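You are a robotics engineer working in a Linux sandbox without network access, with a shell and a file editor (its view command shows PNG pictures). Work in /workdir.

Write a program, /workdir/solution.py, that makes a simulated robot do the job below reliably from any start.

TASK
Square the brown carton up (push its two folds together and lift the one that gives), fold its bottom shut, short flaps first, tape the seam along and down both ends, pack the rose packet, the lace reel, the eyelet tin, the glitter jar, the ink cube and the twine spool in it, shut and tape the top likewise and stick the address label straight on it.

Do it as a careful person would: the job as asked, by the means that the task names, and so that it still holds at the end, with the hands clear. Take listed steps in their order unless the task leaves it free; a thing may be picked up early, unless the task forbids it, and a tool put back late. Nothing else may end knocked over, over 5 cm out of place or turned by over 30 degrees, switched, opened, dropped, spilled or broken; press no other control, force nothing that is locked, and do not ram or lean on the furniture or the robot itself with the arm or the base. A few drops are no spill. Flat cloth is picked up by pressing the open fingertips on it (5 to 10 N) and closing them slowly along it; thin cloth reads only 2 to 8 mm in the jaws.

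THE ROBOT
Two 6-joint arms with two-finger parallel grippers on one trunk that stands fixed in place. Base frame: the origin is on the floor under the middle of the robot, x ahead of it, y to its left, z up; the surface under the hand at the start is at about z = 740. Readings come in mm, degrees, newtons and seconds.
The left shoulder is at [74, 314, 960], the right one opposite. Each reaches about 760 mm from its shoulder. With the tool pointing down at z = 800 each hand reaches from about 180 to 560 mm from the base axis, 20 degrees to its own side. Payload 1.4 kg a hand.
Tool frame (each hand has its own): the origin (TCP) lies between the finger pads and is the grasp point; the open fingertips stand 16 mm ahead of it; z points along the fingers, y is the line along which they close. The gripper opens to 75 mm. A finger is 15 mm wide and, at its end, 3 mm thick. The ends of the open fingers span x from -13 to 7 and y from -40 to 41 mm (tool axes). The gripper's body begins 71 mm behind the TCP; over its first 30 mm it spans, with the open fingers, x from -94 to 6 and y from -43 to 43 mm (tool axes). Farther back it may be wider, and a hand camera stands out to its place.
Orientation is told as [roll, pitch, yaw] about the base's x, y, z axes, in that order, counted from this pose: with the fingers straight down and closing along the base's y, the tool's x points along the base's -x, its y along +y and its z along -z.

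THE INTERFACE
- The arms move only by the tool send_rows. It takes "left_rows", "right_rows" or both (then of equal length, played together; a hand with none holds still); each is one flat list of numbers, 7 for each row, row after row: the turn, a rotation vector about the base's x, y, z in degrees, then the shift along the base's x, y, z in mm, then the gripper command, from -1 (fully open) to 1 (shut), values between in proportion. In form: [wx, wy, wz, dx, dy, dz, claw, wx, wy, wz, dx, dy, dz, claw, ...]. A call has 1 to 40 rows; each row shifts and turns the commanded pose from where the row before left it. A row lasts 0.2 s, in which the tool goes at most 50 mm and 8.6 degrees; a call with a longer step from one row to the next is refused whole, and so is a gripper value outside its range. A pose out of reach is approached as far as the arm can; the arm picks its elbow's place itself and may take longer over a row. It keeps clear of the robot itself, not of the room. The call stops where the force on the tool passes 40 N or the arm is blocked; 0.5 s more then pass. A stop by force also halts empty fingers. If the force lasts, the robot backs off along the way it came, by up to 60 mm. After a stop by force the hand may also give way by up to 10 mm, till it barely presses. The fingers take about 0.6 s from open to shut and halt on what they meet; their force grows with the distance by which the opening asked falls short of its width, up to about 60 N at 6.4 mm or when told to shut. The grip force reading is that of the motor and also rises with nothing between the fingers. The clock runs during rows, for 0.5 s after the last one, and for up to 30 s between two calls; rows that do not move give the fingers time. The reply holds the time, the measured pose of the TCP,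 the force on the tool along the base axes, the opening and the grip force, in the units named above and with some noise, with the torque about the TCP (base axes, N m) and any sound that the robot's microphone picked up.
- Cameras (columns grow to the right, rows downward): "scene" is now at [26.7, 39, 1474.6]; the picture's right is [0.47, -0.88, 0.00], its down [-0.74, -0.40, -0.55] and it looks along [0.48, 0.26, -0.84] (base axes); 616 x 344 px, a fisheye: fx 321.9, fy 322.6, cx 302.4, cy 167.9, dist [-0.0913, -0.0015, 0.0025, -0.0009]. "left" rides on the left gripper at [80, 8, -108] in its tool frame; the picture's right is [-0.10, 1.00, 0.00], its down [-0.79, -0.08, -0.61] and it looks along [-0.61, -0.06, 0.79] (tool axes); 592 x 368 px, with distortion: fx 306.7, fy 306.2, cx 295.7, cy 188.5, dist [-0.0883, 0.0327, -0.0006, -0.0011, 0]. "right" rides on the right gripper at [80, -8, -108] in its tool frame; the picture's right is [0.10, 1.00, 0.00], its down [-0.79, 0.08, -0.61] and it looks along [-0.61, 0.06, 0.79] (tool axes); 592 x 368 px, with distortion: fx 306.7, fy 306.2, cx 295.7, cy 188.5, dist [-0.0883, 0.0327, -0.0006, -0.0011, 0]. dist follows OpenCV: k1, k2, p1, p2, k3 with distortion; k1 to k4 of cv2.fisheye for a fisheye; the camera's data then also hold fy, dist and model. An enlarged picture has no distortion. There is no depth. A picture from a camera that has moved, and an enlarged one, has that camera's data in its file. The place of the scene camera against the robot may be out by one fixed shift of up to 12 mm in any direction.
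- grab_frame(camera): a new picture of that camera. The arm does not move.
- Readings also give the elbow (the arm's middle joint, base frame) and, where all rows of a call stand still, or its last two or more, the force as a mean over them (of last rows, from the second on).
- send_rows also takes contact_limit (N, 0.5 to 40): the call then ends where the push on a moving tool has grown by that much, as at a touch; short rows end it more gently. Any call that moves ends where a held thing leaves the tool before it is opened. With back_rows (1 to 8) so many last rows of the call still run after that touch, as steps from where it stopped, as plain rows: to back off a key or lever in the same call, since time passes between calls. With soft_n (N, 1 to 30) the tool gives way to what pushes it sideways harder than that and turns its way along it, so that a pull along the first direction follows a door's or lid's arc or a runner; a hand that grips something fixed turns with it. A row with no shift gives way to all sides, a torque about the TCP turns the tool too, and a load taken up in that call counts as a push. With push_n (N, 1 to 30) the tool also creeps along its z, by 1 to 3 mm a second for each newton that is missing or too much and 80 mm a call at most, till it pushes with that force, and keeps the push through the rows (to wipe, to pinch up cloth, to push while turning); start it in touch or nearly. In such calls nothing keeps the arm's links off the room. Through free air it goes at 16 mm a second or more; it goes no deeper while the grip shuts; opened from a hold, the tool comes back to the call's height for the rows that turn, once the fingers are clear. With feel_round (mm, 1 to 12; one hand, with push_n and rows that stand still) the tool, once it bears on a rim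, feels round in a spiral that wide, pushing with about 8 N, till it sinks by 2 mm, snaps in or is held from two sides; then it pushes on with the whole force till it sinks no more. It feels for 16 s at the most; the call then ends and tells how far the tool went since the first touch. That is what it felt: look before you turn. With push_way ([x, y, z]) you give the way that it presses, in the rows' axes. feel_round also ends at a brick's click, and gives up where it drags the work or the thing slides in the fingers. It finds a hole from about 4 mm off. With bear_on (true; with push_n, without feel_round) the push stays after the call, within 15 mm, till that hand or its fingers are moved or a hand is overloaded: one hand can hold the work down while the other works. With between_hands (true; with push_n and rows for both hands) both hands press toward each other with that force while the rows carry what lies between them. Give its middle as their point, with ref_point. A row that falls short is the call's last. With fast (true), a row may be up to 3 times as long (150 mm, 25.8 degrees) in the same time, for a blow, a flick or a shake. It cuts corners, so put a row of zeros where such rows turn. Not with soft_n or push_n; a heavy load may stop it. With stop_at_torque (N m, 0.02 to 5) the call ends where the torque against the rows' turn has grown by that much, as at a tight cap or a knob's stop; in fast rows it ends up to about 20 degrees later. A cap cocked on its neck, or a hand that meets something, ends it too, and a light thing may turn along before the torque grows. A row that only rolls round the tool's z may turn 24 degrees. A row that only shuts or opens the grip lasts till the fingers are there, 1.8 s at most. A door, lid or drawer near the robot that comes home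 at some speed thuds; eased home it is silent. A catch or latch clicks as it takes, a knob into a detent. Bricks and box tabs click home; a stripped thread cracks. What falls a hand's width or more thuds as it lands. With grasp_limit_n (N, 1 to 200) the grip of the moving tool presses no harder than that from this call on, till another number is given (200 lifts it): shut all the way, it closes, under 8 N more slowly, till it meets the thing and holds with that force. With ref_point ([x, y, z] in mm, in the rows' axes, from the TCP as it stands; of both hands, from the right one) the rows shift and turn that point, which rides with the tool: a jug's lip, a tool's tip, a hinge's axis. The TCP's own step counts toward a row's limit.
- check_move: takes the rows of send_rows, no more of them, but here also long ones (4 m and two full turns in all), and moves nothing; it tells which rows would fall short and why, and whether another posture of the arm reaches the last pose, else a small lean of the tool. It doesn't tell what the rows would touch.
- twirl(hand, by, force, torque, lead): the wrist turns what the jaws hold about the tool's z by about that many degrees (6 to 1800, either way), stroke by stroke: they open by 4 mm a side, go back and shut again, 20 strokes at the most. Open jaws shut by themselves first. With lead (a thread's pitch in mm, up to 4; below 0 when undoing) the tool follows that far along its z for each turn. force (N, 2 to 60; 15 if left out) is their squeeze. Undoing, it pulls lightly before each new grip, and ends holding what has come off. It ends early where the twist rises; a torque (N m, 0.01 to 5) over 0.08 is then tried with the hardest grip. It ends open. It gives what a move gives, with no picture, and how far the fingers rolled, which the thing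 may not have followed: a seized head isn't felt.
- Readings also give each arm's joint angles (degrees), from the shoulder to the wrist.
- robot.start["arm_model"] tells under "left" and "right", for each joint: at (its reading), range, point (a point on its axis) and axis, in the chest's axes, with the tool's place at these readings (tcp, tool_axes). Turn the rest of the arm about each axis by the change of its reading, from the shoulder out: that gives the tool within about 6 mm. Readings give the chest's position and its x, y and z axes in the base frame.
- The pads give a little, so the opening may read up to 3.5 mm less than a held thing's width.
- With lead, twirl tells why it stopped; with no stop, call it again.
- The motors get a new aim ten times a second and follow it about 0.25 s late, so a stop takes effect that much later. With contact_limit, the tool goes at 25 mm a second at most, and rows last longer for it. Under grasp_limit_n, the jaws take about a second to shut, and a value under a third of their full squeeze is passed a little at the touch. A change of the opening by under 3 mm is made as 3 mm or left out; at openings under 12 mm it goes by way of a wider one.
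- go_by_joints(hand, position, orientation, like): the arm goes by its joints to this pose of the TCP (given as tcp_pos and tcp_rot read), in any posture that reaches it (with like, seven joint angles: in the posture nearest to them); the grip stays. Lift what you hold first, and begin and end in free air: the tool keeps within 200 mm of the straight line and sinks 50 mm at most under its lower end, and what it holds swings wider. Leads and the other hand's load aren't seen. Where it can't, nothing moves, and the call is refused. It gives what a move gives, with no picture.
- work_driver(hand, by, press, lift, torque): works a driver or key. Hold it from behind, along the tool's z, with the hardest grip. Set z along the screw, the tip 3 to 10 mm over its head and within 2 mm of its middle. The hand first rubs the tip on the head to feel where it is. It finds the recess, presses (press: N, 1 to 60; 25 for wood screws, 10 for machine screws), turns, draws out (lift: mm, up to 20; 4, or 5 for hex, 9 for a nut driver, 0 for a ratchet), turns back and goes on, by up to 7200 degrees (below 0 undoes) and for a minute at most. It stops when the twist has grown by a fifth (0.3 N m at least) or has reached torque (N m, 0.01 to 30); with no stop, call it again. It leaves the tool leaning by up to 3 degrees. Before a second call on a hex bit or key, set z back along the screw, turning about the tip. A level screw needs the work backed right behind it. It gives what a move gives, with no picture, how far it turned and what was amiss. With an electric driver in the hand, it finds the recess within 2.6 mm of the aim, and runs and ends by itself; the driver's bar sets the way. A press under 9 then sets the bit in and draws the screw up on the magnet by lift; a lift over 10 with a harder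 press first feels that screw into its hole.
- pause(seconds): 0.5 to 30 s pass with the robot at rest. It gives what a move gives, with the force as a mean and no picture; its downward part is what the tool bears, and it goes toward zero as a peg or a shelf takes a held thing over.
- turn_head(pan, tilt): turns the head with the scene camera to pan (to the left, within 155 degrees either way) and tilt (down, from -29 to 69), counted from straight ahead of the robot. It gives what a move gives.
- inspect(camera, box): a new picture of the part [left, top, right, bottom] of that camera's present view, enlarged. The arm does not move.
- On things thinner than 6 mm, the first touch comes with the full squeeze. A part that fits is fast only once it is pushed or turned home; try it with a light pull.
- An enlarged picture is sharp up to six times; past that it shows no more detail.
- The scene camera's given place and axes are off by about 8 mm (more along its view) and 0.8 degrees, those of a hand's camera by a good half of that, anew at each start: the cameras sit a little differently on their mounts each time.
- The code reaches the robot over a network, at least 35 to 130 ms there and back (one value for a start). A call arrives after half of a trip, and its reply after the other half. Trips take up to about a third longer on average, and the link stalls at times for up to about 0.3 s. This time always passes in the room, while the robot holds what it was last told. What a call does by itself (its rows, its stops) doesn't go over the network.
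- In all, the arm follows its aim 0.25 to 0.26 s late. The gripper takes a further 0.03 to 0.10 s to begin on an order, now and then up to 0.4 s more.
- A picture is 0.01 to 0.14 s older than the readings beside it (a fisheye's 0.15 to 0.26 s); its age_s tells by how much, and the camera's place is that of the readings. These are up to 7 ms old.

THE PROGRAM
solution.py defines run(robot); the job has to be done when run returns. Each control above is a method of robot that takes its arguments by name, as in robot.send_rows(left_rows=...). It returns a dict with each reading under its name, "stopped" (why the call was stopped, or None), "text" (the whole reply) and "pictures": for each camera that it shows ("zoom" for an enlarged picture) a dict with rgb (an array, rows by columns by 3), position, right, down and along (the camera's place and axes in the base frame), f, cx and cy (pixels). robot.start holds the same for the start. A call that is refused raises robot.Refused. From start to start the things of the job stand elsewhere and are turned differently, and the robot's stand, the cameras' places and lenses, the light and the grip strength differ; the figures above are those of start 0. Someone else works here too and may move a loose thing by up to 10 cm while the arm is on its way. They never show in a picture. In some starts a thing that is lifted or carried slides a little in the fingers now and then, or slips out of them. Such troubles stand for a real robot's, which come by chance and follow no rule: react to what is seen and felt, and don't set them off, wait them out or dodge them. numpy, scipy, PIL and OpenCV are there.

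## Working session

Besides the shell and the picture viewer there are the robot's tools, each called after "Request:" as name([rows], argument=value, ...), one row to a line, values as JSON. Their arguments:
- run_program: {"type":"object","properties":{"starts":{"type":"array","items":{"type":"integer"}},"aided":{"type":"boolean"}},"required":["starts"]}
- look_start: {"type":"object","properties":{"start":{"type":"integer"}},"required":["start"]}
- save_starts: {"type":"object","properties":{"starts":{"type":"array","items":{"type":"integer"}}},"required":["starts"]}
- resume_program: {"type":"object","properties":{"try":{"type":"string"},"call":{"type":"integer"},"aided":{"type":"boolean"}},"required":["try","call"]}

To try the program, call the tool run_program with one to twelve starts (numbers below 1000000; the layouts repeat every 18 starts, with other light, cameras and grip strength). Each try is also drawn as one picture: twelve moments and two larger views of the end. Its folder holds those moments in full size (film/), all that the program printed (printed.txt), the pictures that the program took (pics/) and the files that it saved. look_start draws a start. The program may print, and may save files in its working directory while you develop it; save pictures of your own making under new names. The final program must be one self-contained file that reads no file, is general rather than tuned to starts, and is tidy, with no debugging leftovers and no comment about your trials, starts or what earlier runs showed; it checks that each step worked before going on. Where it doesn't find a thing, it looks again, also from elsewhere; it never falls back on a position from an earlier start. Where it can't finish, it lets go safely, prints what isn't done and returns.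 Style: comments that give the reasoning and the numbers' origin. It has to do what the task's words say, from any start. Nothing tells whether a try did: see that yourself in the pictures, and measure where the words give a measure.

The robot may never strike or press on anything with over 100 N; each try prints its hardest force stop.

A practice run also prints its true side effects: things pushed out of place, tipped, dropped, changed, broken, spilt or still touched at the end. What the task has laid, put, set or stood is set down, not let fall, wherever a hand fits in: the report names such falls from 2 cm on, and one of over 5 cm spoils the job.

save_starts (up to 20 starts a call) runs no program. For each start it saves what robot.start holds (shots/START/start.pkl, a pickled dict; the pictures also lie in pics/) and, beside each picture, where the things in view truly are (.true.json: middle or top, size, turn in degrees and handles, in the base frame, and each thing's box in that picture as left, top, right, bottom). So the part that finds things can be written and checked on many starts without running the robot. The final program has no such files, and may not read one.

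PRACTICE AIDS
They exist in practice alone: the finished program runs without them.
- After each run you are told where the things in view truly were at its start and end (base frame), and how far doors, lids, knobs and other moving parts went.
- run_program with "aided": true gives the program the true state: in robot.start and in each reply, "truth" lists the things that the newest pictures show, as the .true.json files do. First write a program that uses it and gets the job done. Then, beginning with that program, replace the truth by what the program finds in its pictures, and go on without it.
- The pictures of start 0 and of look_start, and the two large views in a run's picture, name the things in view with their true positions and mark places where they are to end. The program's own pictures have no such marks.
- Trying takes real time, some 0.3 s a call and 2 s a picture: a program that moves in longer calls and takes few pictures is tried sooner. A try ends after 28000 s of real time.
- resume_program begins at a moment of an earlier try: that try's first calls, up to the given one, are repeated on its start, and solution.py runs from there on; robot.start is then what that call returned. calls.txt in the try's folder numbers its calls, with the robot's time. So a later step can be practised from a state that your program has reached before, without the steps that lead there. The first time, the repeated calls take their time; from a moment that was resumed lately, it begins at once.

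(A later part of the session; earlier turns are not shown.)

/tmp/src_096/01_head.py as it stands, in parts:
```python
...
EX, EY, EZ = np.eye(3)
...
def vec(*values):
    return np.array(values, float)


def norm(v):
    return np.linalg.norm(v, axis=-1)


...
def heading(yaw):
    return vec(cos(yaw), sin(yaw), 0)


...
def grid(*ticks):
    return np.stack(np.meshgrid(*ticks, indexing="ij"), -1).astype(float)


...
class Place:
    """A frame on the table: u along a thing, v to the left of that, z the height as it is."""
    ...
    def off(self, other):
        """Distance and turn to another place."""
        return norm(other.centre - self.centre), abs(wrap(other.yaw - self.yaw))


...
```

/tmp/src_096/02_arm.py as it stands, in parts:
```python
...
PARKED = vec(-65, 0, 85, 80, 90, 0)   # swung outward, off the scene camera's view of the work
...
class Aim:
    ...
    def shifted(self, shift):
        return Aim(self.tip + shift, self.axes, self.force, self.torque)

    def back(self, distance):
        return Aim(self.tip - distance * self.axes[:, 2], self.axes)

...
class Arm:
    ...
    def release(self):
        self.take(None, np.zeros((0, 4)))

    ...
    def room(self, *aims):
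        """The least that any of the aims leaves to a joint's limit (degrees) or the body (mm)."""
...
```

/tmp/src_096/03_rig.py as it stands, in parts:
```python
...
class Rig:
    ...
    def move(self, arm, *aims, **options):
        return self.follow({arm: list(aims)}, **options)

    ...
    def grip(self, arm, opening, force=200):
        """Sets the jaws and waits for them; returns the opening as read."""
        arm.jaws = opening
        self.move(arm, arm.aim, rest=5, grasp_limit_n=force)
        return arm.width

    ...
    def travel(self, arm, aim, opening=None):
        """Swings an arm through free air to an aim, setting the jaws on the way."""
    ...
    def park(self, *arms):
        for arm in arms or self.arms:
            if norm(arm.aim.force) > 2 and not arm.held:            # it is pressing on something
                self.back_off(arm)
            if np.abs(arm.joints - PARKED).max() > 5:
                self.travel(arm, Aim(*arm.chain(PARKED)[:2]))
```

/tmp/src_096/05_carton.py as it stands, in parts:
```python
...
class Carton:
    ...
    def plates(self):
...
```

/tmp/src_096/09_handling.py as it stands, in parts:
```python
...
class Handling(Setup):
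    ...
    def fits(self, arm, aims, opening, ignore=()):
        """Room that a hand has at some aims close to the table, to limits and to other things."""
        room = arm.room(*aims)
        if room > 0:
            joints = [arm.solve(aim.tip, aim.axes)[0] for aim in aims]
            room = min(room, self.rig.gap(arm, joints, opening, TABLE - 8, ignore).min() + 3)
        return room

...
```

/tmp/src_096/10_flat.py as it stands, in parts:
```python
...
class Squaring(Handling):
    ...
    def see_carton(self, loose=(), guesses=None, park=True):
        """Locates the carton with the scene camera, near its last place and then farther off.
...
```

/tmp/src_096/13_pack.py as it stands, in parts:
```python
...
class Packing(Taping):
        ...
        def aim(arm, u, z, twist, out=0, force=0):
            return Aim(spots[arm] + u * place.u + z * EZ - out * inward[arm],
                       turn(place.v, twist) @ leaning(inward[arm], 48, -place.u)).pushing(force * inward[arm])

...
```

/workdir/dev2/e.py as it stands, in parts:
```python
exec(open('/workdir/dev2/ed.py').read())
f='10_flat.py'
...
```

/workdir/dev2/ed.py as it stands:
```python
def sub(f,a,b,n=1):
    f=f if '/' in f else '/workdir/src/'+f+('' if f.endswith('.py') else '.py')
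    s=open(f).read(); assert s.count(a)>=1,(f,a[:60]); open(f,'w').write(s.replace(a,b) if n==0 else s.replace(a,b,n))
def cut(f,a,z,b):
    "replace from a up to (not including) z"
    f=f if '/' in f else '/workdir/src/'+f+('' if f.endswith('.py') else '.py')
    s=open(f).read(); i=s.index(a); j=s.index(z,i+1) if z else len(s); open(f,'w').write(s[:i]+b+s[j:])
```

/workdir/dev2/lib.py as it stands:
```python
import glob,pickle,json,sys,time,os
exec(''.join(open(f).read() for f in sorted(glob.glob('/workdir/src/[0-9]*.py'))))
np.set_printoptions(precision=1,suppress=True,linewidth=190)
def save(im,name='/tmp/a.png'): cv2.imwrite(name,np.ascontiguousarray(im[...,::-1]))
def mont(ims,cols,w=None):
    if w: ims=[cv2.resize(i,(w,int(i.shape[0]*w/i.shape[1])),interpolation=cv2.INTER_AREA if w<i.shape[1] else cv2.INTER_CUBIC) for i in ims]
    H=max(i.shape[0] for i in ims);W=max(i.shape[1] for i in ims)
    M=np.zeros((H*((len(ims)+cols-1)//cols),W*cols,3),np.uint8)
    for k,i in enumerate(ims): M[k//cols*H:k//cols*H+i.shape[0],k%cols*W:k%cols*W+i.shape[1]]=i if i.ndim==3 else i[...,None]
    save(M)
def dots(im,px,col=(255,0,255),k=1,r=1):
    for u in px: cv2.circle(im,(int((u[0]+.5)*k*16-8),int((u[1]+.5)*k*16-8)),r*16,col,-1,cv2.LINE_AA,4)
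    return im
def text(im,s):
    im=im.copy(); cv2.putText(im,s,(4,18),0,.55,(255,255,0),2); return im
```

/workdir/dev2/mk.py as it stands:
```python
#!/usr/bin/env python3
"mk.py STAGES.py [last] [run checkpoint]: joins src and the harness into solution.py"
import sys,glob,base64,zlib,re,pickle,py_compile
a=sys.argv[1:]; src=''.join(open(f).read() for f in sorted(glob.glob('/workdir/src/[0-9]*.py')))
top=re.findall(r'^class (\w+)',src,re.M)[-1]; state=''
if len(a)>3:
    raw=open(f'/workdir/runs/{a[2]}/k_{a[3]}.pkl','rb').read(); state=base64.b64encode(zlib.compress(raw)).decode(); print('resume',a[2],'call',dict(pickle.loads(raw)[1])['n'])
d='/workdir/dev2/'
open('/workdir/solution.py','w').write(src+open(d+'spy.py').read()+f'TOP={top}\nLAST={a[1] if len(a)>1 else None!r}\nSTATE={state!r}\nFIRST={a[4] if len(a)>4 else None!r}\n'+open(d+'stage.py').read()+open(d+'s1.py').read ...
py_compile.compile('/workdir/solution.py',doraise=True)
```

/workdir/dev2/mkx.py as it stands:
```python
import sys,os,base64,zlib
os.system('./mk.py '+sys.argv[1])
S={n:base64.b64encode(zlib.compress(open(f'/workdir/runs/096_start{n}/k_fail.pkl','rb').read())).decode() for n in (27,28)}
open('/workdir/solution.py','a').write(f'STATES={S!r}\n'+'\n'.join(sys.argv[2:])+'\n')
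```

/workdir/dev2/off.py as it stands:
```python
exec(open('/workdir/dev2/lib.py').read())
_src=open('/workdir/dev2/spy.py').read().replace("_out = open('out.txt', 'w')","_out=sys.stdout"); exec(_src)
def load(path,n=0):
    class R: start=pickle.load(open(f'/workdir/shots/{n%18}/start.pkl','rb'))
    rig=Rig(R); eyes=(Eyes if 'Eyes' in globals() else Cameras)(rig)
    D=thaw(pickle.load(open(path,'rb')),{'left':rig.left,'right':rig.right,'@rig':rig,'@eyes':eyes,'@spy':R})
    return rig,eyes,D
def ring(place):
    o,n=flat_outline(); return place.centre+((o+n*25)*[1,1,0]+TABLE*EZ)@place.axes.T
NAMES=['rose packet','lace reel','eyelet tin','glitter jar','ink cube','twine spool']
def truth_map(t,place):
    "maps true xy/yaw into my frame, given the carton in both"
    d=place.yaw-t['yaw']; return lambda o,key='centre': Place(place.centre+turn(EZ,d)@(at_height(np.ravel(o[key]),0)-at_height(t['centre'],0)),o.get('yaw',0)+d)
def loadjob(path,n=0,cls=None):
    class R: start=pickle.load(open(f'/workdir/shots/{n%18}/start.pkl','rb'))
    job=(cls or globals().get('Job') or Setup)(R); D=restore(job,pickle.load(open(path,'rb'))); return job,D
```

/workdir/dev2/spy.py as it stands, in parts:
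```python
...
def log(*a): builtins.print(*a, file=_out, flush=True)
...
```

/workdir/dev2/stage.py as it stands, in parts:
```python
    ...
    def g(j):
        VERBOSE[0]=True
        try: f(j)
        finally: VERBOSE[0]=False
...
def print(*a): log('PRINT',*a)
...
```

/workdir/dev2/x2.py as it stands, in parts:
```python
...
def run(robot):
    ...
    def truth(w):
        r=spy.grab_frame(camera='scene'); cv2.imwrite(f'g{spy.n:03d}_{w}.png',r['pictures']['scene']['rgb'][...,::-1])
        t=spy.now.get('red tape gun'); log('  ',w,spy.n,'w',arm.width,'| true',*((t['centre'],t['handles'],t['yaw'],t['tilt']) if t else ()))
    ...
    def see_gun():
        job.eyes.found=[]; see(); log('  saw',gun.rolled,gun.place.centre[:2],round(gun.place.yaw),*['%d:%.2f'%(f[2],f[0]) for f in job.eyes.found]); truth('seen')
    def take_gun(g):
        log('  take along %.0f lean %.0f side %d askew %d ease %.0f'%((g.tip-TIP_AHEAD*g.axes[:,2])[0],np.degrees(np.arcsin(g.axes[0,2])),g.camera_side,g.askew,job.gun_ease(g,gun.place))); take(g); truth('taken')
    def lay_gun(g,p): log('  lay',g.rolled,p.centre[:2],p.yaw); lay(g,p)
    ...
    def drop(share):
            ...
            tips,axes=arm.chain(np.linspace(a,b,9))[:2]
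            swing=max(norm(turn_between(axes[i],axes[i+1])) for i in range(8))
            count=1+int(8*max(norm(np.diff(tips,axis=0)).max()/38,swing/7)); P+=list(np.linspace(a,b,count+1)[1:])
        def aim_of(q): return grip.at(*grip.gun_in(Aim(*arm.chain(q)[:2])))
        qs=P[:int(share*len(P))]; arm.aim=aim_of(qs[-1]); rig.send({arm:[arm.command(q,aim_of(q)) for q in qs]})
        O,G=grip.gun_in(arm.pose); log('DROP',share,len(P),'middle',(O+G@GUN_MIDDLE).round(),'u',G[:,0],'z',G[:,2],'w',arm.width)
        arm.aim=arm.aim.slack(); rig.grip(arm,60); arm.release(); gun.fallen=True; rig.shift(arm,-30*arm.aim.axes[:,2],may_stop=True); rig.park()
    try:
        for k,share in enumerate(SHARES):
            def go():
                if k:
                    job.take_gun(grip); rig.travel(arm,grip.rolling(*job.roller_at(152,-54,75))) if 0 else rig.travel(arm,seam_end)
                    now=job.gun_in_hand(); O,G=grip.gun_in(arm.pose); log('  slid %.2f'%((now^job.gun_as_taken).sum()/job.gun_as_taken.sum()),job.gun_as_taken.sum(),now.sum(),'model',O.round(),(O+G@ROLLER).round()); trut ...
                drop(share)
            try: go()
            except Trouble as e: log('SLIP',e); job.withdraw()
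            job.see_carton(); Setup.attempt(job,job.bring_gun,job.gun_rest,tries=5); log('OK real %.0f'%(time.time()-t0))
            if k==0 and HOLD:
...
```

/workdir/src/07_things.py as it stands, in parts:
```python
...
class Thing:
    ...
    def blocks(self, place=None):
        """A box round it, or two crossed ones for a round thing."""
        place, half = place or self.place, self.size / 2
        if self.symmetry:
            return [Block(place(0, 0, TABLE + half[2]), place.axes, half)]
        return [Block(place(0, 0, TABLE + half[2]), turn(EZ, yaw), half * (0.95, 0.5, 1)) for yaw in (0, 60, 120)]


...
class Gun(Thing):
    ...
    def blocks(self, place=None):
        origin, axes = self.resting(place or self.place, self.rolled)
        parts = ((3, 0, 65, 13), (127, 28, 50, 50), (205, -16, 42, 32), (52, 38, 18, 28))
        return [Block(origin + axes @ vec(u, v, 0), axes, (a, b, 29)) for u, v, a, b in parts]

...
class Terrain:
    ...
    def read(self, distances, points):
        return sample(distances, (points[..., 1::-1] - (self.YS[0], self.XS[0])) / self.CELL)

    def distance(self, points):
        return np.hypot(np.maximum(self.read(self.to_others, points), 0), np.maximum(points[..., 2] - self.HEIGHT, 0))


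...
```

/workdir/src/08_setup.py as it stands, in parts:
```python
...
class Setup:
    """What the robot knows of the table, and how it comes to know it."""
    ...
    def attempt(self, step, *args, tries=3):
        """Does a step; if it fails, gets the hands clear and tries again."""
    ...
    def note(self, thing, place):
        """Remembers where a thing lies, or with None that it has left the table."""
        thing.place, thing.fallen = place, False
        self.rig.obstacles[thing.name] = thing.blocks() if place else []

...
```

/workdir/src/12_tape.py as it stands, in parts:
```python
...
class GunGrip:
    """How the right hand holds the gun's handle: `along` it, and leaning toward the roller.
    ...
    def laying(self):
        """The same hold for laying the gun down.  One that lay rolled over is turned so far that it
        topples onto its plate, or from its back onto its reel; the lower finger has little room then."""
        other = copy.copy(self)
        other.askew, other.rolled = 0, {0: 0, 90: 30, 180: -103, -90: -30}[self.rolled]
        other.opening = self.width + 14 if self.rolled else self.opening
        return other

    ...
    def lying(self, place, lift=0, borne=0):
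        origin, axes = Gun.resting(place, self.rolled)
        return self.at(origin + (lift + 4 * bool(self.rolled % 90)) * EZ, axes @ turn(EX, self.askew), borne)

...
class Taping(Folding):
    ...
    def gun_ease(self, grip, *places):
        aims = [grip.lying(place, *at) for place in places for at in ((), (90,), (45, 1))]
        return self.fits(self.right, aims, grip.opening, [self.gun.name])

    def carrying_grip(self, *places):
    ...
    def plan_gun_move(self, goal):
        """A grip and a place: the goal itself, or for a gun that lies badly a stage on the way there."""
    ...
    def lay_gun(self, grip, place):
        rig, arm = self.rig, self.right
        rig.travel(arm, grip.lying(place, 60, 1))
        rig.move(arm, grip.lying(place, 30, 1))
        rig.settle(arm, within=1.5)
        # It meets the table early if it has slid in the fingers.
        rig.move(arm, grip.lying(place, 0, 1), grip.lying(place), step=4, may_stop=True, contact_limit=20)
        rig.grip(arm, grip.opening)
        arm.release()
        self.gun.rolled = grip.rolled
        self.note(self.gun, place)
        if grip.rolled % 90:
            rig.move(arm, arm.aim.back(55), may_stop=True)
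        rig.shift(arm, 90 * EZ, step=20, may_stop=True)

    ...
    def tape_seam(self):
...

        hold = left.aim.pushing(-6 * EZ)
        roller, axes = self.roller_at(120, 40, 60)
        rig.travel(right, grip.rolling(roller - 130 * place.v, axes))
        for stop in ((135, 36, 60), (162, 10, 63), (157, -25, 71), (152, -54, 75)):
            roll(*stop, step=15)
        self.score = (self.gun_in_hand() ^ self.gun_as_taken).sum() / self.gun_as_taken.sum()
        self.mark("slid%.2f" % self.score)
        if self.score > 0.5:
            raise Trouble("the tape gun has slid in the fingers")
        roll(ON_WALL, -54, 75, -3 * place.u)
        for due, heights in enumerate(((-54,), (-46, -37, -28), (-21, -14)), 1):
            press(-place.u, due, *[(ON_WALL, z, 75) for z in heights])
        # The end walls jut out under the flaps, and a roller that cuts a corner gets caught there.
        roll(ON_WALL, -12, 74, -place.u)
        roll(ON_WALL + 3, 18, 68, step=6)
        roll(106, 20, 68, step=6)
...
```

```bash
cd /workdir; cut -c1-170 runs/101_start28/out.txt
```

```text
DROP 0.62 34 middle [ 401. -206. 1051.] u [-0.2  0.8 -0.6] z [-0.9  0.1  0.5] w 21.8
  see 10 [390.3  75.9] -2.7 corner 88.5 [92. 92.] [89.9 89.1]  score 0.89 off 0 0
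  @ seen 11 t821 [392.0, 7.0, 876.0] 1.0 90
  see 11 [390.3  75.9] -2.7 corner 88.5 [92. 92.] [89.9 89.1]  score 0.89 off 114 4
  @ seen 12 t821 [392.0, 7.0, 876.0] 1.0 90
  saw 0 [ 618.5 -253.5] 115 0:0.75 90:0.19 180:0.23 -90:0.24
   seen 18 w 59.8 | true
  take along 25 lean 12 side -1 askew -12 ease 2
   taken 30 w 21.8 | true [575.0, -152.0, 822.0] [[634.0, -227.0, 826.0]] 118.0 11
  lay 0 [ 330. -460.] 65.0
  saw 0 [ 329.  -459.5] 65
   seen 38 w 55.8 | true [384.0, -356.0, 769.0] [[366.0, -449.0, 769.0]] 69.0 0
  take along 30 lean 25 side -1 askew 0 ease 21
  still tape gun True score 0.71 off 2 0
   taken 48 w 21.8 | true [385.0, -355.0, 828.0] [[367.0, -449.0, 828.0]] 69.0 1
  lay 0 [ 325. -440.] 65.0
  saw 0 [ 322.5 -441. ] 65
   seen 56 w 55.8 | true [376.0, -338.0, 769.0] [[359.0, -431.0, 769.0]] 69.0 0
OK real 129
  take along 40 lean 22 side 1 askew 0 ease 21
  still tape gun True score 0.76 off 2 0
   taken 65 w 21.8 | true [379.0, -338.0, 827.0] [[360.0, -431.0, 827.0]] 68.0 0
  slid 0.06 6944 6617 model [ 152.  -41. 1192.] [227. -44. 968.]
   seam 68 w 21.8 | true [215.0, -38.0, 1119.0] [[159.0, -42.0, 1196.0]] 4.0 90
DROP 0.75 34 middle [ 337. -216.  881.] u [-0.4  0.9 -0.3] z [-0.5  0.   0.9] w 21.8
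  see 73 [390.3  76.1] -2.6 corner 88.4 [92. 92.] [89.9 88.8]  score 0.89 off 0 0
  @ seen 74 t938 [392.0, 7.0, 876.0] 1.0 90
  saw 0 [ 504.5 -317. ] 136 0:0.72 90:0.20 180:0.25 -90:0.22
   seen 80 w 59.8 | true
  take along 25 lean 12 side 1 askew 0 ease 4
  still tape gun True score 0.77 off 2 0
   taken 89 w 21.8 | true [453.0, -249.0, 825.0] [[535.0, -296.0, 826.0]] 140.0 1
  lay 0 [ 330. -460.] 65.0
  saw 0 [ 326.5 -463. ] 64
   seen 98 w 55.8 | true [383.0, -360.0, 769.0] [[364.0, -453.0, 769.0]] 68.0 0
  take along 30 lean 25 side -1 askew 0 ease 21
  still tape gun True score 0.71 off 2 0
   taken 109 w 21.8 | true [385.0, -360.0, 828.0] [[366.0, -453.0, 828.0]] 68.0 0
  lay 0 [ 325. -440.] 65.0
  saw 0 [ 321.5 -442. ] 64
   seen 118 w 55.8 | true [376.0, -339.0, 769.0] [[358.0, -432.0, 769.0]] 68.0 0
OK real 273
  take along 40 lean 22 side 1 askew 0 ease 21
  still tape gun True score 0.76 off 2 0
   taken 128 w 21.8 | true [380.0, -339.0, 829.0] [[360.0, -432.0, 829.0]] 67.0 1
  slid 0.06 7259 6916 model [ 152.  -39. 1193.] [228. -42. 969.]
   seam 131 w 21.8 | true [216.0, -37.0, 1121.0] [[159.0, -41.0, 1197.0]] 4.0 90
DROP 0.68 34 middle [ 327. -198.  891.] u [-0.5  0.8 -0.4] z [-0.6 -0.   0.8] w 21.8
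  see 136 [390.4  76.1] -2.6 corner 88.5 [92. 92.] [89.9 88.6]  score 0.89 off 0 0
  @ seen 137 t1048 [392.0, 7.0, 876.0] 1.0 90
  saw 0 [ 510.  -272.5] 146 0:0.72 90:0.17 180:0.25 -90:0.23
   seen 143 w 59.8 | true
  take along 25 lean 12 side 1 askew 0 ease 0
  still tape gun True score 0.76 off 3 0
   taken 155 w 21.8 | true [458.0, -218.0, 819.0] [[548.0, -250.0, 823.0]] 150.0 3
  lay 0 [ 330. -460.] 65.0
  saw 0 [ 326. -464.] 64
   seen 164 w 55.8 | true [383.0, -361.0, 769.0] [[363.0, -454.0, 769.0]] 68.0 0
  take along 30 lean 25 side -1 askew 0 ease 21
  still tape gun True score 0.71 off 2 0
   taken 176 w 21.8 | true [385.0, -360.0, 828.0] [[367.0, -454.0, 828.0]] 68.0 0
  lay 0 [ 325. -440.] 65.0
  saw 0 [ 322. -440.] 65
   seen 185 w 55.8 | true [376.0, -337.0, 769.0] [[358.0, -430.0, 769.0]] 69.0 0
OK real 426
  take along 40 lean 22 side 1 askew 0 ease 21
  still tape gun True score 0.76 off 2 0
   taken 195 w 21.8 | true [379.0, -338.0, 829.0] [[361.0, -431.0, 829.0]] 69.0 1
  slid 0.06 7238 6889 model [ 149.  -39. 1194.] [226. -43. 970.]
   seam 198 w 21.8 | true [213.0, -38.0, 1123.0] [[156.0, -42.0, 1199.0]] 4.0 90
DROP 0.8 34 middle [ 347. -233.  874.] u [-0.3  0.9 -0.2] z [-0.4  0.1  0.9] w 21.8
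  see 203 [390.4  76.1] -2.6 corner 88.4 [92. 92.] [89.9 88.5]  score 0.91 off 0 0
  @ seen 204 t1161 [392.0, 7.0, 876.0] 1.0 90
  saw 0 [ 479.5 -371.5] 116 0:0.73 90:0.20 180:0.25 -90:0.22
   seen 210 w 59.8 | true
  take along 30 lean -10 side -1 askew 0 ease 4
   taken 225 w 21.8 | true [440.0, -265.0, 814.0] [[499.0, -339.0, 807.0]] 118.0 4
  lay 0 [ 325. -440.] 65.0
  saw 0 [ 327.5 -430.5] 64
   seen 235 w 55.8 | true [382.0, -327.0, 769.0] [[363.0, -420.0, 769.0]] 68.0 0
OK real 544
  take along 40 lean 22 side 1 askew 0 ease 21
  still tape gun True score 0.77 off 2 0
   taken 245 w 21.8 | true [384.0, -328.0, 829.0] [[365.0, -421.0, 829.0]] 68.0 0
  slid 0.06 7213 6896 model [ 150.  -38. 1195.] [227. -43. 971.]
   seam 248 w 21.8 | true [215.0, -36.0, 1123.0] [[158.0, -40.0, 1200.0]] 3.0 90
DROP 0.72 34 middle [ 331. -205.  888.] u [-0.5  0.8 -0.3] z [-0.6  0.   0.8] w 21.8
  see 253 [390.4  76.1] -2.6 corner 88.5 [92. 92.] [89.9 88.4]  score 0.90 off 0 0
  @ seen 254 t1244 [392.0, 7.0, 876.0] 1.0 90
  saw 0 [ 501.  -257.5] 157 0:0.70 90:0.17 180:0.25 -90:0.23
   seen 260 w 59.8 | true
  take along 25 lean 12 side 1 askew 0 ease 1
  still tape gun True score 0.76 off 2 0
   taken 272 w 21.8 | true [434.0, -220.0, 824.0] [[528.0, -236.0, 824.0]] 160.0 0
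  lay 0 [ 330. -460.] 65.0
   ! stopped 279 stopped in row 10 (right hand): the force on the tool changed by as much as was asked; the commanded
  saw 0 [ 334.5 -450. ] 63
   seen 285 w 55.8 | true [392.0, -346.0, 769.0] [[371.0, -439.0, 769.0]] 67.0 0
OK real 655
```

```bash
cd /workdir/dev2; python3 - <<'EOF'
exec(open('/workdir/dev2/ed.py').read())
sub('12_tape','self.score > 0.5','self.score > 0.3')
s=open('x2.py').read()
i=s.index("    try:\n        for k,share")
s=s[:i]+'''    def upset(to,far):
        real=GunGrip.laying
        def laying(g):
            o=real(g); o.rolled=to; o.opening=g.width+14; return o
        GunGrip.laying=laying; rest=job.gun_rest
        try:
            job.see_gun(); job.gun_rest=Place(vec(*far[:2],0),far[2]); log('UPSET',to); g,p=job.plan_gun_move(Place(vec(0,0,0),0)); job.take_gun(g); job.lay_gun(g.laying(),p)
        finally: GunGrip.laying=real; job.gun_rest=rest
    try:
        drop(0.95); job.see_carton()
        for seq in SEQS:
            for to,*far in seq: Setup.attempt(job,upset,to,far)
            Setup.attempt(job,job.bring_gun,job.gun_rest,tries=5); log('OK real %.0f'%(time.time()-t0))
    except Exception: log('\\n'.join([l[:200] for l in traceback.format_exc().splitlines() if l.startswith('  File') or not l.startswith(' ')][-6:])); truth('fail')
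'''
open('x3.py','w').write(s)
EOF
python3 mkx.py x3.py "SEQS=[[(78,480,-400,90)],[(78,400,-450,60),(150,450,-400,100)],[(-78,450,-350,0)]]"
```

```text
(no output)
```

Request:
resume_program(try="096_start28", call=402, aided=true)

```text
start 28: the program ran to its end; ended at 936 s after 72 calls; force stops 0; side effects: none; picture: runs/102_start28/film.png
truly, at the start (base frame, mm): brown carton middle [432.0, -135.0, 742.0], turned -111.0 degrees; rose packet middle [452.0, 77.0, 757.0], turned -31.0 degrees; brown carton inside top [391.0, -119.0, 828.0], turned -111.0 degrees; lace reel middle [282.0, 84.0, 753.0], turned 2.0 degrees; eyelet tin middle [553.0, 292.0, 753.0], turned 52.0 degrees; glitter jar middle [267.0, 237.0, 759.0], turned -160.0 degrees; ink cube middle [574.0, 18.0, 752.0], turned 120.0 degrees; twine spool middle [547.0, 154.0, 759.0], turned -22.0 degrees; address label middle [695.0, -306.0, 815.0], turned -117.0 degrees; second stapler arm middle [416.0, 335.0, 781.0], turned to -0.0 degrees (shut 0.0, open 9.0); brown carton front bottom flap middle [345.0, -102.0, 742.0], turned to 0.0 degrees (shut 90.0, open 0.0); brown carton left bottom flap middle [361.0, -70.0, 749.0], turned to 0.0 degrees (shut 90.0, open 0.0); brown carton back bottom flap middle [284.0, -260.0, 752.0], turned to 0.0 degrees (shut 90.0, open 0.0); brown carton left wall middle [445.0, -103.0, 749.0], turned to 2.0 degrees (shut 90.0, open 0.0); brown carton back wall middle [371.0, -294.0, 752.0], turned to 178.0 degrees (shut 90.0, open 0.0); stapler middle [415.0, 335.0, 756.0], turned -5.0 degrees
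truly, at the end (base frame, mm): rose packet middle [378.0, 259.0, 757.0], turned -7.0 degrees; brown carton inside top [404.0, -20.0, 921.0], turned 4.0 degrees; lace reel middle [312.0, 175.0, 753.0], turned 19.0 degrees; eyelet tin middle [553.0, 292.0, 753.0], turned 52.0 degrees; glitter jar middle [267.0, 237.0, 759.0], turned -160.0 degrees; ink cube middle [285.0, 333.0, 752.0], turned 129.0 degrees; twine spool middle [473.0, 256.0, 759.0], turned -12.0 degrees; address label middle [695.0, -306.0, 815.0], turned -117.0 degrees; red tape gun middle [521.0, -524.0, 769.0], turned -167.0 degrees; parcel tape roll middle [435.0, -740.0, 764.0], turned -90.0 degrees; second stapler arm middle [416.0, 335.0, 781.0], turned to -0.0 degrees (shut 0.0, open 9.0)
truly, parts that move: second stapler arm turns from 0 (shut) to 9 (open) degrees: -0 at the start, -0 to -0 on the way, -0 at the end; brown carton front bottom flap turns from 90 (shut) to 0 (open) degrees: 0 at the start, 0 to 90.4 on the way, 90.4 at the end; brown carton left bottom flap turns from 90 (shut) to 0 (open) degrees: 0 at the start, 0 to 97.5 on the way, 97.5 at the end; brown carton back bottom flap turns from 90 (shut) to 0 (open) degrees: 0 at the start, 0 to 90.5 on the way, 90.5 at the end; brown carton left wall turns from 90 (shut) to 0 (open) degrees: 2 at the start, 2 to 87.8 on the way, 87.8 at the end; brown carton back wall turns from 90 (shut) to 0 (open) degrees: 178 at the start, 92.2 to 178 on the way, 92.2 at the end; brown carton back top flap turns from 90 (shut) to 0 (open) degrees: 1.4 at the start, 1.4 to 1.4 on the way, 1.4 at the end; brown carton left top flap turns from 90 (shut) to 0 (open) degrees: 1.2 at the start, 1.2 to 1.2 on the way, 1.2 at the end
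```

```bash
cd /workdir; cut -c1-170 runs/102_start28/out.txt
```

```text
   ! stopped 2 stopped in row 32 (right hand): the held thing left the tool; the commanded pose is now the measured
DROP 0.95 34 middle [ 394. -310.  869.] u [ 0.3  1.  -0. ] z [-0.2  0.1  1. ] w 0.0
  see 11 [397.4 -36.9] 1.1 corner 87.8 [92. 92.] [89.9 90.1]  score 0.92 off 1 0
  @ seen 12 t825 [411.0, -106.0, 876.0] 4.0 90
  saw 0 [ 433. -491.] 77 0:0.70 90:0.24 180:0.25 -90:0.37
   seen 18 w 60.1 | true [470.0, -379.0, 769.0] [[473.0, -474.0, 769.0]] 81.0 0
UPSET 78
  take along 25 lean 0 side -1 askew 0 ease 22
  still tape gun True score 0.76 off 3 0
   taken 30 w 21.8 | true [471.0, -379.0, 826.0] [[473.0, -474.0, 825.0]] 81.0 0
  lay 78 [ 505. -420.] -155.0
PRINT At 868 s: the right hand cannot reach [ 471. -404.  774.].
 line 3013, in upset  line 2993, in lay_gun  line 2355, in lay_gun  line 445, in move  line 2893, in follow  line 434, in follow
  @ trouble 36 t868 [411.0, -106.0, 876.0] 4.0 90 fbf=90.4 rbf=97.3 | r [ 0.6 -1.4  5.8] F[-3.  1.  4.] w35.6
  saw 0 [ 523.5 -504.5] 277 0:0.70 90:0.28 180:0.23 -90:0.30
   seen 45 w 35.8 | true
UPSET 78
  take along 25 lean 0 side -1 askew 12 ease 6
  still tape gun True score 0.80 off 11 1
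   taken 56 w 21.8 | true [588.0, -565.0, 826.0] [[554.0, -476.0, 827.0]] -80.0 11
  lay 78 [ 505. -420.] -155.0
   ! stopped 58 stopped in row 4 (right hand): the held thing left the tool; the commanded pose is now the measured 
PRINT At 913 s: a move was cut short (stopped in row 4 (right hand): the held thing left the tool; the commanded pose is now the measured one).
 line 3013, in upset  line 2993, in lay_gun  line 2346, in lay_gun  line 445, in move  line 2893, in follow  line 441, in follow
  @ trouble 59 t913 fbf=90.4 lbf=97.5 | r [0. 0. 0.] F[0. 0. 1.] w0.0
  saw 0 [ 565.  -513.5] 189 0:0.67 90:0.37 180:0.26 -90:0.22
   seen 69 w 0.0 | true [521.0, -524.0, 769.0] [[608.0, -486.0, 769.0]] -167.0 0
UPSET 78
PRINT At 923 s: the tape gun lies where the hand gets no hold on it.
 line 3013, in upset  line 2307, in plan_gun_move
  @ trouble 70 t923
Traceback (most recent call last):
  File "solution.py", line 3018, in run
  File "solution.py", line 1359, in attempt
  File "solution.py", line 3013, in upset
  File "solution.py", line 2307, in plan_gun_move
<run_path>.Trouble: the tape gun lies where the hand gets no hold on it
   fail 72 w 0.0 | true [521.0, -524.0, 769.0] [[608.0, -486.0, 769.0]] -167.0 0
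```

```bash
cd /workdir/dev2; python3 - <<'EOF'
exec(open('/workdir/dev2/ed.py').read())
sub('12_tape','''        aims = [grip.lying(place, *at) for place in places for at in ((), (90,), (45, 1))]
        return''','''        aims = [grip.lying(place, *at) for place in places for at in ((), (90,), (45, 1))]
        aims += [aims[0].back(45), aims[1].back(45)] if grip.rolled % 90 else []
        return''')
sub('12_tape','arm.aim.back(55)','arm.aim.back(45)')
EOF
cat > /tmp/g6.py <<'EOF'
exec(open('/workdir/dev2/off.py').read())
from multiprocessing import Pool
j,D=loadjob('/workdir/runs/096_start28/k_fail.pkl',28); g=j.gun
for a in j.rig.arms: a.reading=PARKED.copy(); a.aim=None; a.aim=a.pose
r=np.random.default_rng(0); cases=[]
for ro in (0,90,180,-90):
    while sum(c[0]==ro for c in cases)<60:
        yaw=r.uniform(60,200); m=vec(r.normal(460,60),r.normal(-270,70),0); p=Place(m-125*heading(yaw),yaw); g.rolled=ro
        pts=np.array([b.centre for b in g.blocks(p)]+[p(-60,0,760)])
        if j.rig.obstacles['feeder'][0].distance(pts).min()>20 and min(b.distance(pts).min() for b in j.carton.plates())>40: cases.append((ro,*p.centre[:2],yaw))
def one(c):
    ro,x,y,yaw=c; g.rolled=ro; j.note(g,Place(vec(x,y,0),yaw))
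    try: grip,p=j.plan_gun_move(j.gun_rest); return 1
    except Trouble as e: return 0
with Pool(4) as P: R=P.map(one,cases)
for ro in (0,90,180,-90): print(ro,np.mean([k for k,c in zip(R,cases) if c[0]==ro]),[tuple(int(v) for v in c[1:]) for k,c in zip(R,cases) if c[0]==ro and not k][:10])
EOF
nproc; time python3 /tmp/g6.py
```

```text
2
0 0.9833333333333333 [(749, -208, 174)]
90 0.8 [(600, -198, 198), (648, -258, 197), (587, -183, 184), (612, -464, 134), (589, -206, 191), (602, -234, 182), (537, -626, 138), (656, -225, 190), (562, -252, 185), (613, -427, 156)]
180 1.0 []
-90 0.9166666666666666 [(580, -266, 182), (612, -467, 131), (588, -567, 144), (640, -235, 176), (584, -234, 169)]
real	0m45.627s
user	1m30.005s
sys	0m0.131s
```

```bash
cd /workdir/dev2; python3 mkx.py x3.py "SEQS=[[(77,400,-400,60)],[(77,400,-450,60),(150,450,-400,100)],[(-77,400,-400,0)]]"; sed -i 's/drop(0.95)/drop(0.88)/' ../solution.py
```

```text
(no output)
```

Request:
resume_program(try="096_start28", call=402, aided=true)

```text
start 28: the program ran to its end; ended at 978 s after 95 calls; force stops 0; side effects: none; picture: runs/103_start28/film.png
truly, at the start (base frame, mm): brown carton middle [432.0, -135.0, 742.0], turned -111.0 degrees; rose packet middle [452.0, 77.0, 757.0], turned -31.0 degrees; brown carton inside top [391.0, -119.0, 828.0], turned -111.0 degrees; lace reel middle [282.0, 84.0, 753.0], turned 2.0 degrees; eyelet tin middle [553.0, 292.0, 753.0], turned 52.0 degrees; glitter jar middle [267.0, 237.0, 759.0], turned -160.0 degrees; ink cube middle [574.0, 18.0, 752.0], turned 120.0 degrees; twine spool middle [547.0, 154.0, 759.0], turned -22.0 degrees; address label middle [695.0, -306.0, 815.0], turned -117.0 degrees; second stapler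 arm middle [416.0, 335.0, 781.0], turned to -0.0 degrees (shut 0.0, open 9.0); brown carton front bottom flap middle [345.0, -102.0, 742.0], turned to 0.0 degrees (shut 90.0, open 0.0); brown carton left bottom flap middle [361.0, -70.0, 749.0], turned to 0.0 degrees (shut 90.0, open 0.0); brown carton back bottom flap middle [284.0, -260.0, 752.0], turned to 0.0 degrees (shut 90.0, open 0.0); brown carton left wall middle [445.0, -103.0, 749.0], turned to 2.0 degrees (shut 90.0, open 0.0); brown carton back wall middle [371.0, -294.0, 752.0], turned to 178.0 degrees (shut 90.0, open 0.0); stapler middle [415.0, 335.0, 756.0], turned -5.0 degrees
truly, at the end (base frame, mm): brown carton middle [411.0, -106.0, 876.0], turned 4.0 degrees; rose packet middle [378.0, 259.0, 757.0], turned -7.0 degrees; brown carton inside top [404.0, -20.0, 921.0], turned 4.0 degrees; lace reel middle [312.0, 175.0, 753.0], turned 19.0 degrees; eyelet tin middle [553.0, 292.0, 753.0], turned 52.0 degrees; glitter jar middle [267.0, 237.0, 759.0], turned -160.0 degrees; ink cube middle [285.0, 333.0, 752.0], turned 129.0 degrees; twine spool middle [473.0, 256.0, 759.0], turned -12.0 degrees; address label middle [695.0, -306.0, 815.0], turned -117.0 degrees; parcel tape roll middle [435.0, -740.0, 764.0], turned -90.0 degrees; red tape gun middle [469.0, -377.0, 769.0], turned 8.0 degrees; second stapler arm middle [416.0, 335.0, 781.0], turned to -0.0 degrees (shut 0.0, open 9.0)
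truly, parts that move: second stapler arm turns from 0 (shut) to 9 (open) degrees: -0 at the start, -0 to -0 on the way, -0 at the end; brown carton front bottom flap turns from 90 (shut) to 0 (open) degrees: 0 at the start, 0 to 90.4 on the way, 90.4 at the end; brown carton left bottom flap turns from 90 (shut) to 0 (open) degrees: 0 at the start, 0 to 97.5 on the way, 97.5 at the end; brown carton back bottom flap turns from 90 (shut) to 0 (open) degrees: 0 at the start, 0 to 90.5 on the way, 90.5 at the end; brown carton left wall turns from 90 (shut) to 0 (open) degrees: 2 at the start, 2 to 87.8 on the way, 87.8 at the end; brown carton back wall turns from 90 (shut) to 0 (open) degrees: 178 at the start, 92.2 to 178 on the way, 92.2 at the end; brown carton back top flap turns from 90 (shut) to 0 (open) degrees: 1.4 at the start, 1.4 to 1.4 on the way, 1.4 at the end; brown carton left top flap turns from 90 (shut) to 0 (open) degrees: 1.2 at the start, 1.2 to 1.2 on the way, 1.2 at the end
```

```bash
cd /workdir; cut -c1-170 runs/103_start28/out.txt
```

```text
DROP 0.88 34 middle [ 412. -298.  913.] u [ 0.1  1.  -0.2] z [-0.4  0.2  0.9] w 21.8
  see 8 [398.4 -37.2] 1.0 corner 87.4 [92. 92.] [90.  90.1]  score 0.77 off 1 0
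  @ seen 9 t822 [411.0, -106.0, 876.0] 4.0 90
  saw 0 [ 454.5 -485. ] 89 0:0.72 90:0.20 180:0.24 -90:0.34
   seen 15 w 59.8 | true [472.0, -374.0, 769.0] [[494.0, -467.0, 769.0]] 93.0 0
UPSET 77
  take along 25 lean 25 side -1 askew 0 ease 0
   taken 23 w 21.8 | true [472.0, -374.0, 826.0] [[493.0, -467.0, 826.0]] 92.0 1
  lay 77 [ 400. -420.] -35.0
  saw 0 [ 369. -423.] 347 0:0.72 90:0.33 180:0.25 -90:0.34
   seen 37 w 35.8 | true [497.0, -406.0, 769.0] [[401.0, -408.0, 769.0]] -9.0 0
  take along 30 lean 25 side -1 askew 0 ease 25
  still tape gun True score 0.73 off 1 0
   taken 48 w 21.8 | true [496.0, -405.0, 827.0] [[400.0, -407.0, 827.0]] -10.0 1
  lay 0 [ 325. -440.] 65.0
  saw 0 [ 324.  -439.5] 64
   seen 57 w 55.8 | true [379.0, -336.0, 769.0] [[360.0, -429.0, 769.0]] 68.0 0
OK real 121
  saw 0 [ 324.  -439.5] 64
   seen 59 w 55.8 | true [379.0, -336.0, 769.0] [[360.0, -429.0, 769.0]] 68.0 0
UPSET 77
  take along 25 lean 38 side -1 askew 0 ease 14
   taken 67 w 21.8 | true [381.0, -336.0, 827.0] [[360.0, -429.0, 827.0]] 67.0 0
  lay 77 [ 365. -420.] -15.0
  saw 0 [ 346. -420.] 4 0:0.73 90:0.20 180:0.25 -90:0.27
   seen 84 w 35.8 | true [469.0, -377.0, 769.0] [[379.0, -407.0, 769.0]] 8.0 0
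UPSET 150
PRINT At 946 s: the tape gun lies where the hand gets no hold on it.
 line 3014, in upset  line 2308, in plan_gun_move
  @ trouble 85 t946 [411.0, -106.0, 876.0] 4.0 90
  saw 0 [ 346. -420.] 4
   seen 88 w 35.8 | true [469.0, -377.0, 769.0] [[379.0, -407.0, 769.0]] 8.0 0
UPSET 150
PRINT At 960 s: the tape gun lies where the hand gets no hold on it.
 line 3014, in upset  line 2308, in plan_gun_move
  @ trouble 89 t960 [411.0, -106.0, 876.0] 4.0 90
  saw 0 [ 346. -420.] 4
   seen 92 w 35.8 | true [469.0, -377.0, 769.0] [[379.0, -407.0, 769.0]] 8.0 0
UPSET 150
PRINT At 969 s: the tape gun lies where the hand gets no hold on it.
 line 3014, in upset  line 2308, in plan_gun_move
  @ trouble 93 t969 [411.0, -106.0, 876.0] 4.0 90
Traceback (most recent call last):
  File "solution.py", line 3019, in run
  File "solution.py", line 1359, in attempt
  File "solution.py", line 3014, in upset
  File "solution.py", line 2308, in plan_gun_move
<run_path>.Trouble: the tape gun lies where the hand gets no hold on it
   fail 95 w 35.8 | true [469.0, -377.0, 769.0] [[379.0, -407.0, 769.0]] 8.0 0
```

```bash
cd /workdir/dev2; python3 mkx.py x3.py "SEQS=[[(-80,400,-400,60),(-150,450,-400,100)],[(-80,450,-400,120)]]"; sed -i 's/drop(0.95)/drop(0.88)/' ../solution.py
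```

```text
(no output)
```

Request:
resume_program(try="096_start28", call=402, aided=true)

```text
start 28: the program ran to its end; ended at 912 s after 56 calls; force stops 0; side effects: none; picture: runs/104_start28/film.png
truly, at the start (base frame, mm): brown carton middle [432.0, -135.0, 742.0], turned -111.0 degrees; rose packet middle [452.0, 77.0, 757.0], turned -31.0 degrees; brown carton inside top [391.0, -119.0, 828.0], turned -111.0 degrees; lace reel middle [282.0, 84.0, 753.0], turned 2.0 degrees; eyelet tin middle [553.0, 292.0, 753.0], turned 52.0 degrees; glitter jar middle [267.0, 237.0, 759.0], turned -160.0 degrees; ink cube middle [574.0, 18.0, 752.0], turned 120.0 degrees; twine spool middle [547.0, 154.0, 759.0], turned -22.0 degrees; address label middle [695.0, -306.0, 815.0], turned -117.0 degrees; second stapler arm middle [416.0, 335.0, 781.0], turned to -0.0 degrees (shut 0.0, open 9.0); brown carton front bottom flap middle [345.0, -102.0, 742.0], turned to 0.0 degrees (shut 90.0, open 0.0); brown carton left bottom flap middle [361.0, -70.0, 749.0], turned to 0.0 degrees (shut 90.0, open 0.0); brown carton back bottom flap middle [284.0, -260.0, 752.0], turned to 0.0 degrees (shut 90.0, open 0.0); brown carton left wall middle [445.0, -103.0, 749.0], turned to 2.0 degrees (shut 90.0, open 0.0); brown carton back wall middle [371.0, -294.0, 752.0], turned to 178.0 degrees (shut 90.0, open 0.0); stapler middle [415.0, 335.0, 756.0], turned -5.0 degrees
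truly, at the end (base frame, mm): rose packet middle [378.0, 259.0, 757.0], turned -7.0 degrees; brown carton inside top [404.0, -20.0, 921.0], turned 4.0 degrees; lace reel middle [312.0, 175.0, 753.0], turned 19.0 degrees; eyelet tin middle [553.0, 292.0, 753.0], turned 52.0 degrees; glitter jar middle [267.0, 237.0, 759.0], turned -160.0 degrees; ink cube middle [285.0, 333.0, 752.0], turned 129.0 degrees; twine spool middle [473.0, 256.0, 759.0], turned -12.0 degrees; address label middle [695.0, -306.0, 815.0], turned -117.0 degrees; parcel tape roll middle [435.0, -740.0, 764.0], turned -90.0 degrees; red tape gun middle [500.0, -538.0, 769.0], turned -11.0 degrees; second stapler arm middle [416.0, 335.0, 781.0], turned to -0.0 degrees (shut 0.0, open 9.0)
truly, parts that move: second stapler arm turns from 0 (shut) to 9 (open) degrees: -0 at the start, -0 to -0 on the way, -0 at the end; brown carton front bottom flap turns from 90 (shut) to 0 (open) degrees: 0 at the start, 0 to 90.4 on the way, 90.4 at the end; brown carton left bottom flap turns from 90 (shut) to 0 (open) degrees: 0 at the start, 0 to 97.5 on the way, 97.5 at the end; brown carton back bottom flap turns from 90 (shut) to 0 (open) degrees: 0 at the start, 0 to 90.5 on the way, 90.5 at the end; brown carton left wall turns from 90 (shut) to 0 (open) degrees: 2 at the start, 2 to 87.8 on the way, 87.8 at the end; brown carton back wall turns from 90 (shut) to 0 (open) degrees: 178 at the start, 92.2 to 178 on the way, 92.2 at the end; brown carton back top flap turns from 90 (shut) to 0 (open) degrees: 1.4 at the start, 1.4 to 1.4 on the way, 1.4 at the end; brown carton left top flap turns from 90 (shut) to 0 (open) degrees: 1.2 at the start, 1.2 to 1.2 on the way, 1.2 at the end
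```

```bash
cd /workdir; cut -c1-170 runs/104_start28/out.txt
```

```text
DROP 0.88 34 middle [ 412. -299.  913.] u [ 0.1  1.  -0.2] z [-0.4  0.2  0.9] w 21.8
  see 8 [398.4 -37.1] 1.0 corner 87.3 [92. 92.] [90.  90.1]  score 0.76 off 1 0
  @ seen 9 t822 [411.0, -106.0, 876.0] 4.0 90
  saw 0 [ 496.5 -487. ] 100 0:0.73 90:0.20 180:0.25 -90:0.31
   seen 15 w 59.8 | true [497.0, -379.0, 769.0] [[537.0, -466.0, 769.0]] 104.0 0
UPSET -80
  take along 25 lean -12 side -1 askew 12 ease 6
   taken 29 w 21.7 | true [492.0, -371.0, 790.0] [[532.0, -457.0, 796.0]] 105.0 11
  lay -80 [ 400. -420.] 45.0
   ! stopped 38 stopped in row 8 (right hand): the held thing left the tool; the commanded pose is now the measured 
PRINT At 874 s: the right arm was stopped on its way.
 line 3014, in upset  line 2991, in see_gun  line 2277, in see_gun  line 589, in park  line 580, in travel
  @ trouble 39 t874 [411.0, -106.0, 876.0] 4.0 90 fbf=90.4 | r [0. 0. 0.] F[ 2. -1. -2.] w34.9
  saw 0 [ 365.  -551.5] 345 0:0.72 90:0.29 180:0.21 -90:0.27
   seen 49 w 34.9 | true [500.0, -538.0, 769.0] [[405.0, -537.0, 769.0]] -11.0 0
UPSET -150
PRINT At 885 s: the tape gun lies where the hand gets no hold on it.
 line 3014, in upset  line 2308, in plan_gun_move
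  @ trouble 50 t885
  saw 0 [ 365.5 -551.5] 345
   seen 53 w 34.9 | true [500.0, -538.0, 769.0] [[405.0, -537.0, 769.0]] -11.0 0
UPSET -150
PRINT At 901 s: the tape gun lies where the hand gets no hold on it.
 line 3014, in upset  line 2308, in plan_gun_move
  @ trouble 54 t901
Traceback (most recent call last):
  File "solution.py", line 3019, in run
  File "solution.py", line 1359, in attempt
  File "solution.py", line 3014, in upset
  File "solution.py", line 2308, in plan_gun_move
<run_path>.Trouble: the tape gun lies where the hand gets no hold on it
   fail 56 w 34.9 | true [500.0, -538.0, 769.0] [[405.0, -537.0, 769.0]] -11.0 0
```

```bash
cd /workdir/dev2; python3 - <<'EOF'
exec(open('/workdir/dev2/ed.py').read())
sub('12_tape','''        other.opening = self.width + 14 if self.rolled else self.opening
''','''        other.opening = 46 if self.rolled else self.opening     # the handle's diagonal is 38
''')
sub('12_tape','''            rig.move(arm, arm.aim.back(45), may_stop=True)
''','''            rig.move(arm, max((arm.aim.back(far) for far in (110, 90, 70, 45)), key=lambda aim: min(arm.room(aim), 1)), may_stop=True)
''')
s=open('x3.py').read()
i=s.index("    def upset")
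j=s.index("    try:\n        drop")
s=s[:i]+'''    def upset(to,far):
        Setup.attempt(job,job.bring_gun,job.gun_rest); log('UPSET',to); g=GunGrip(30,12,-1); o=copy.copy(g); o.rolled=to
        def ease(p): a=o.lying(p,135,1); return min(job.fits(arm,[a,a.back(60),a.back(60).shifted(40*EZ)],75,[gun.name]),5)-norm(p(125,0,0)[:2]-far[:2])/20
        p=max((Place(vec(x,y,0),yaw) for x,y,yaw in grid(np.arange(300,600,40),np.arange(-600,-200,40),np.arange(-180,180,20)).reshape(-1,3)),key=ease); log(p.centre,p.yaw,ease(p))
        job.take_gun(g); a=o.lying(p,135,1); rig.travel(arm,a); rig.grip(arm,75); arm.release(); gun.fallen=True; rig.move(arm,a.back(60),may_stop=True); rig.park()
'''+s[j:].replace('drop(0.95)','drop(0.88)')
open('x3.py','w').write(s)
EOF
python3 mkx.py x3.py "SEQS=[[(135,440,-400)],[(-135,440,-380)],[(125,460,-400)]]"
```

```text
(no output)
```

Request:
resume_program(try="096_start28", call=402, aided=true)

```text
start 28: the program ran to its end; ended at 1031 s after 122 calls; force stops 0; side effects: none; picture: runs/105_start28/film.png
truly, at the start (base frame, mm): brown carton middle [432.0, -135.0, 742.0], turned -111.0 degrees; rose packet middle [452.0, 77.0, 757.0], turned -31.0 degrees; brown carton inside top [391.0, -119.0, 828.0], turned -111.0 degrees; lace reel middle [282.0, 84.0, 753.0], turned 2.0 degrees; eyelet tin middle [553.0, 292.0, 753.0], turned 52.0 degrees; glitter jar middle [267.0, 237.0, 759.0], turned -160.0 degrees; ink cube middle [574.0, 18.0, 752.0], turned 120.0 degrees; twine spool middle [547.0, 154.0, 759.0], turned -22.0 degrees; address label middle [695.0, -306.0, 815.0], turned -117.0 degrees; second stapler arm middle [416.0, 335.0, 781.0], turned to -0.0 degrees (shut 0.0, open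 9.0); brown carton front bottom flap middle [345.0, -102.0, 742.0], turned to 0.0 degrees (shut 90.0, open 0.0); brown carton left bottom flap middle [361.0, -70.0, 749.0], turned to 0.0 degrees (shut 90.0, open 0.0); brown carton back bottom flap middle [284.0, -260.0, 752.0], turned to 0.0 degrees (shut 90.0, open 0.0); brown carton left wall middle [445.0, -103.0, 749.0], turned to 2.0 degrees (shut 90.0, open 0.0); brown carton back wall middle [371.0, -294.0, 752.0], turned to 178.0 degrees (shut 90.0, open 0.0); stapler middle [415.0, 335.0, 756.0], turned -5.0 degrees
truly, at the end (base frame, mm): brown carton middle [411.0, -106.0, 876.0], turned 4.0 degrees; rose packet middle [378.0, 259.0, 757.0], turned -7.0 degrees; brown carton inside top [404.0, -20.0, 921.0], turned 4.0 degrees; lace reel middle [312.0, 175.0, 753.0], turned 19.0 degrees; eyelet tin middle [553.0, 292.0, 753.0], turned 52.0 degrees; glitter jar middle [267.0, 237.0, 759.0], turned -160.0 degrees; ink cube middle [285.0, 333.0, 752.0], turned 129.0 degrees; twine spool middle [473.0, 256.0, 759.0], turned -12.0 degrees; address label middle [695.0, -306.0, 815.0], turned -117.0 degrees; red tape gun middle [376.0, -338.0, 769.0], turned 68.0 degrees; parcel tape roll middle [435.0, -740.0, 764.0], turned -90.0 degrees; second stapler arm middle [416.0, 335.0, 781.0], turned to -0.0 degrees (shut 0.0, open 9.0)
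truly, parts that move: second stapler arm turns from 0 (shut) to 9 (open) degrees: -0 at the start, -0 to -0 on the way, -0 at the end; brown carton front bottom flap turns from 90 (shut) to 0 (open) degrees: 0 at the start, 0 to 90.4 on the way, 90.4 at the end; brown carton left bottom flap turns from 90 (shut) to 0 (open) degrees: 0 at the start, 0 to 97.5 on the way, 97.5 at the end; brown carton back bottom flap turns from 90 (shut) to 0 (open) degrees: 0 at the start, 0 to 90.5 on the way, 90.5 at the end; brown carton left wall turns from 90 (shut) to 0 (open) degrees: 2 at the start, 2 to 87.8 on the way, 87.8 at the end; brown carton back wall turns from 90 (shut) to 0 (open) degrees: 178 at the start, 92.2 to 178 on the way, 92.2 at the end; brown carton back top flap turns from 90 (shut) to 0 (open) degrees: 1.4 at the start, 1.4 to 1.4 on the way, 1.4 at the end; brown carton left top flap turns from 90 (shut) to 0 (open) degrees: 1.2 at the start, 1.2 to 1.2 on the way, 1.2 at the end
```

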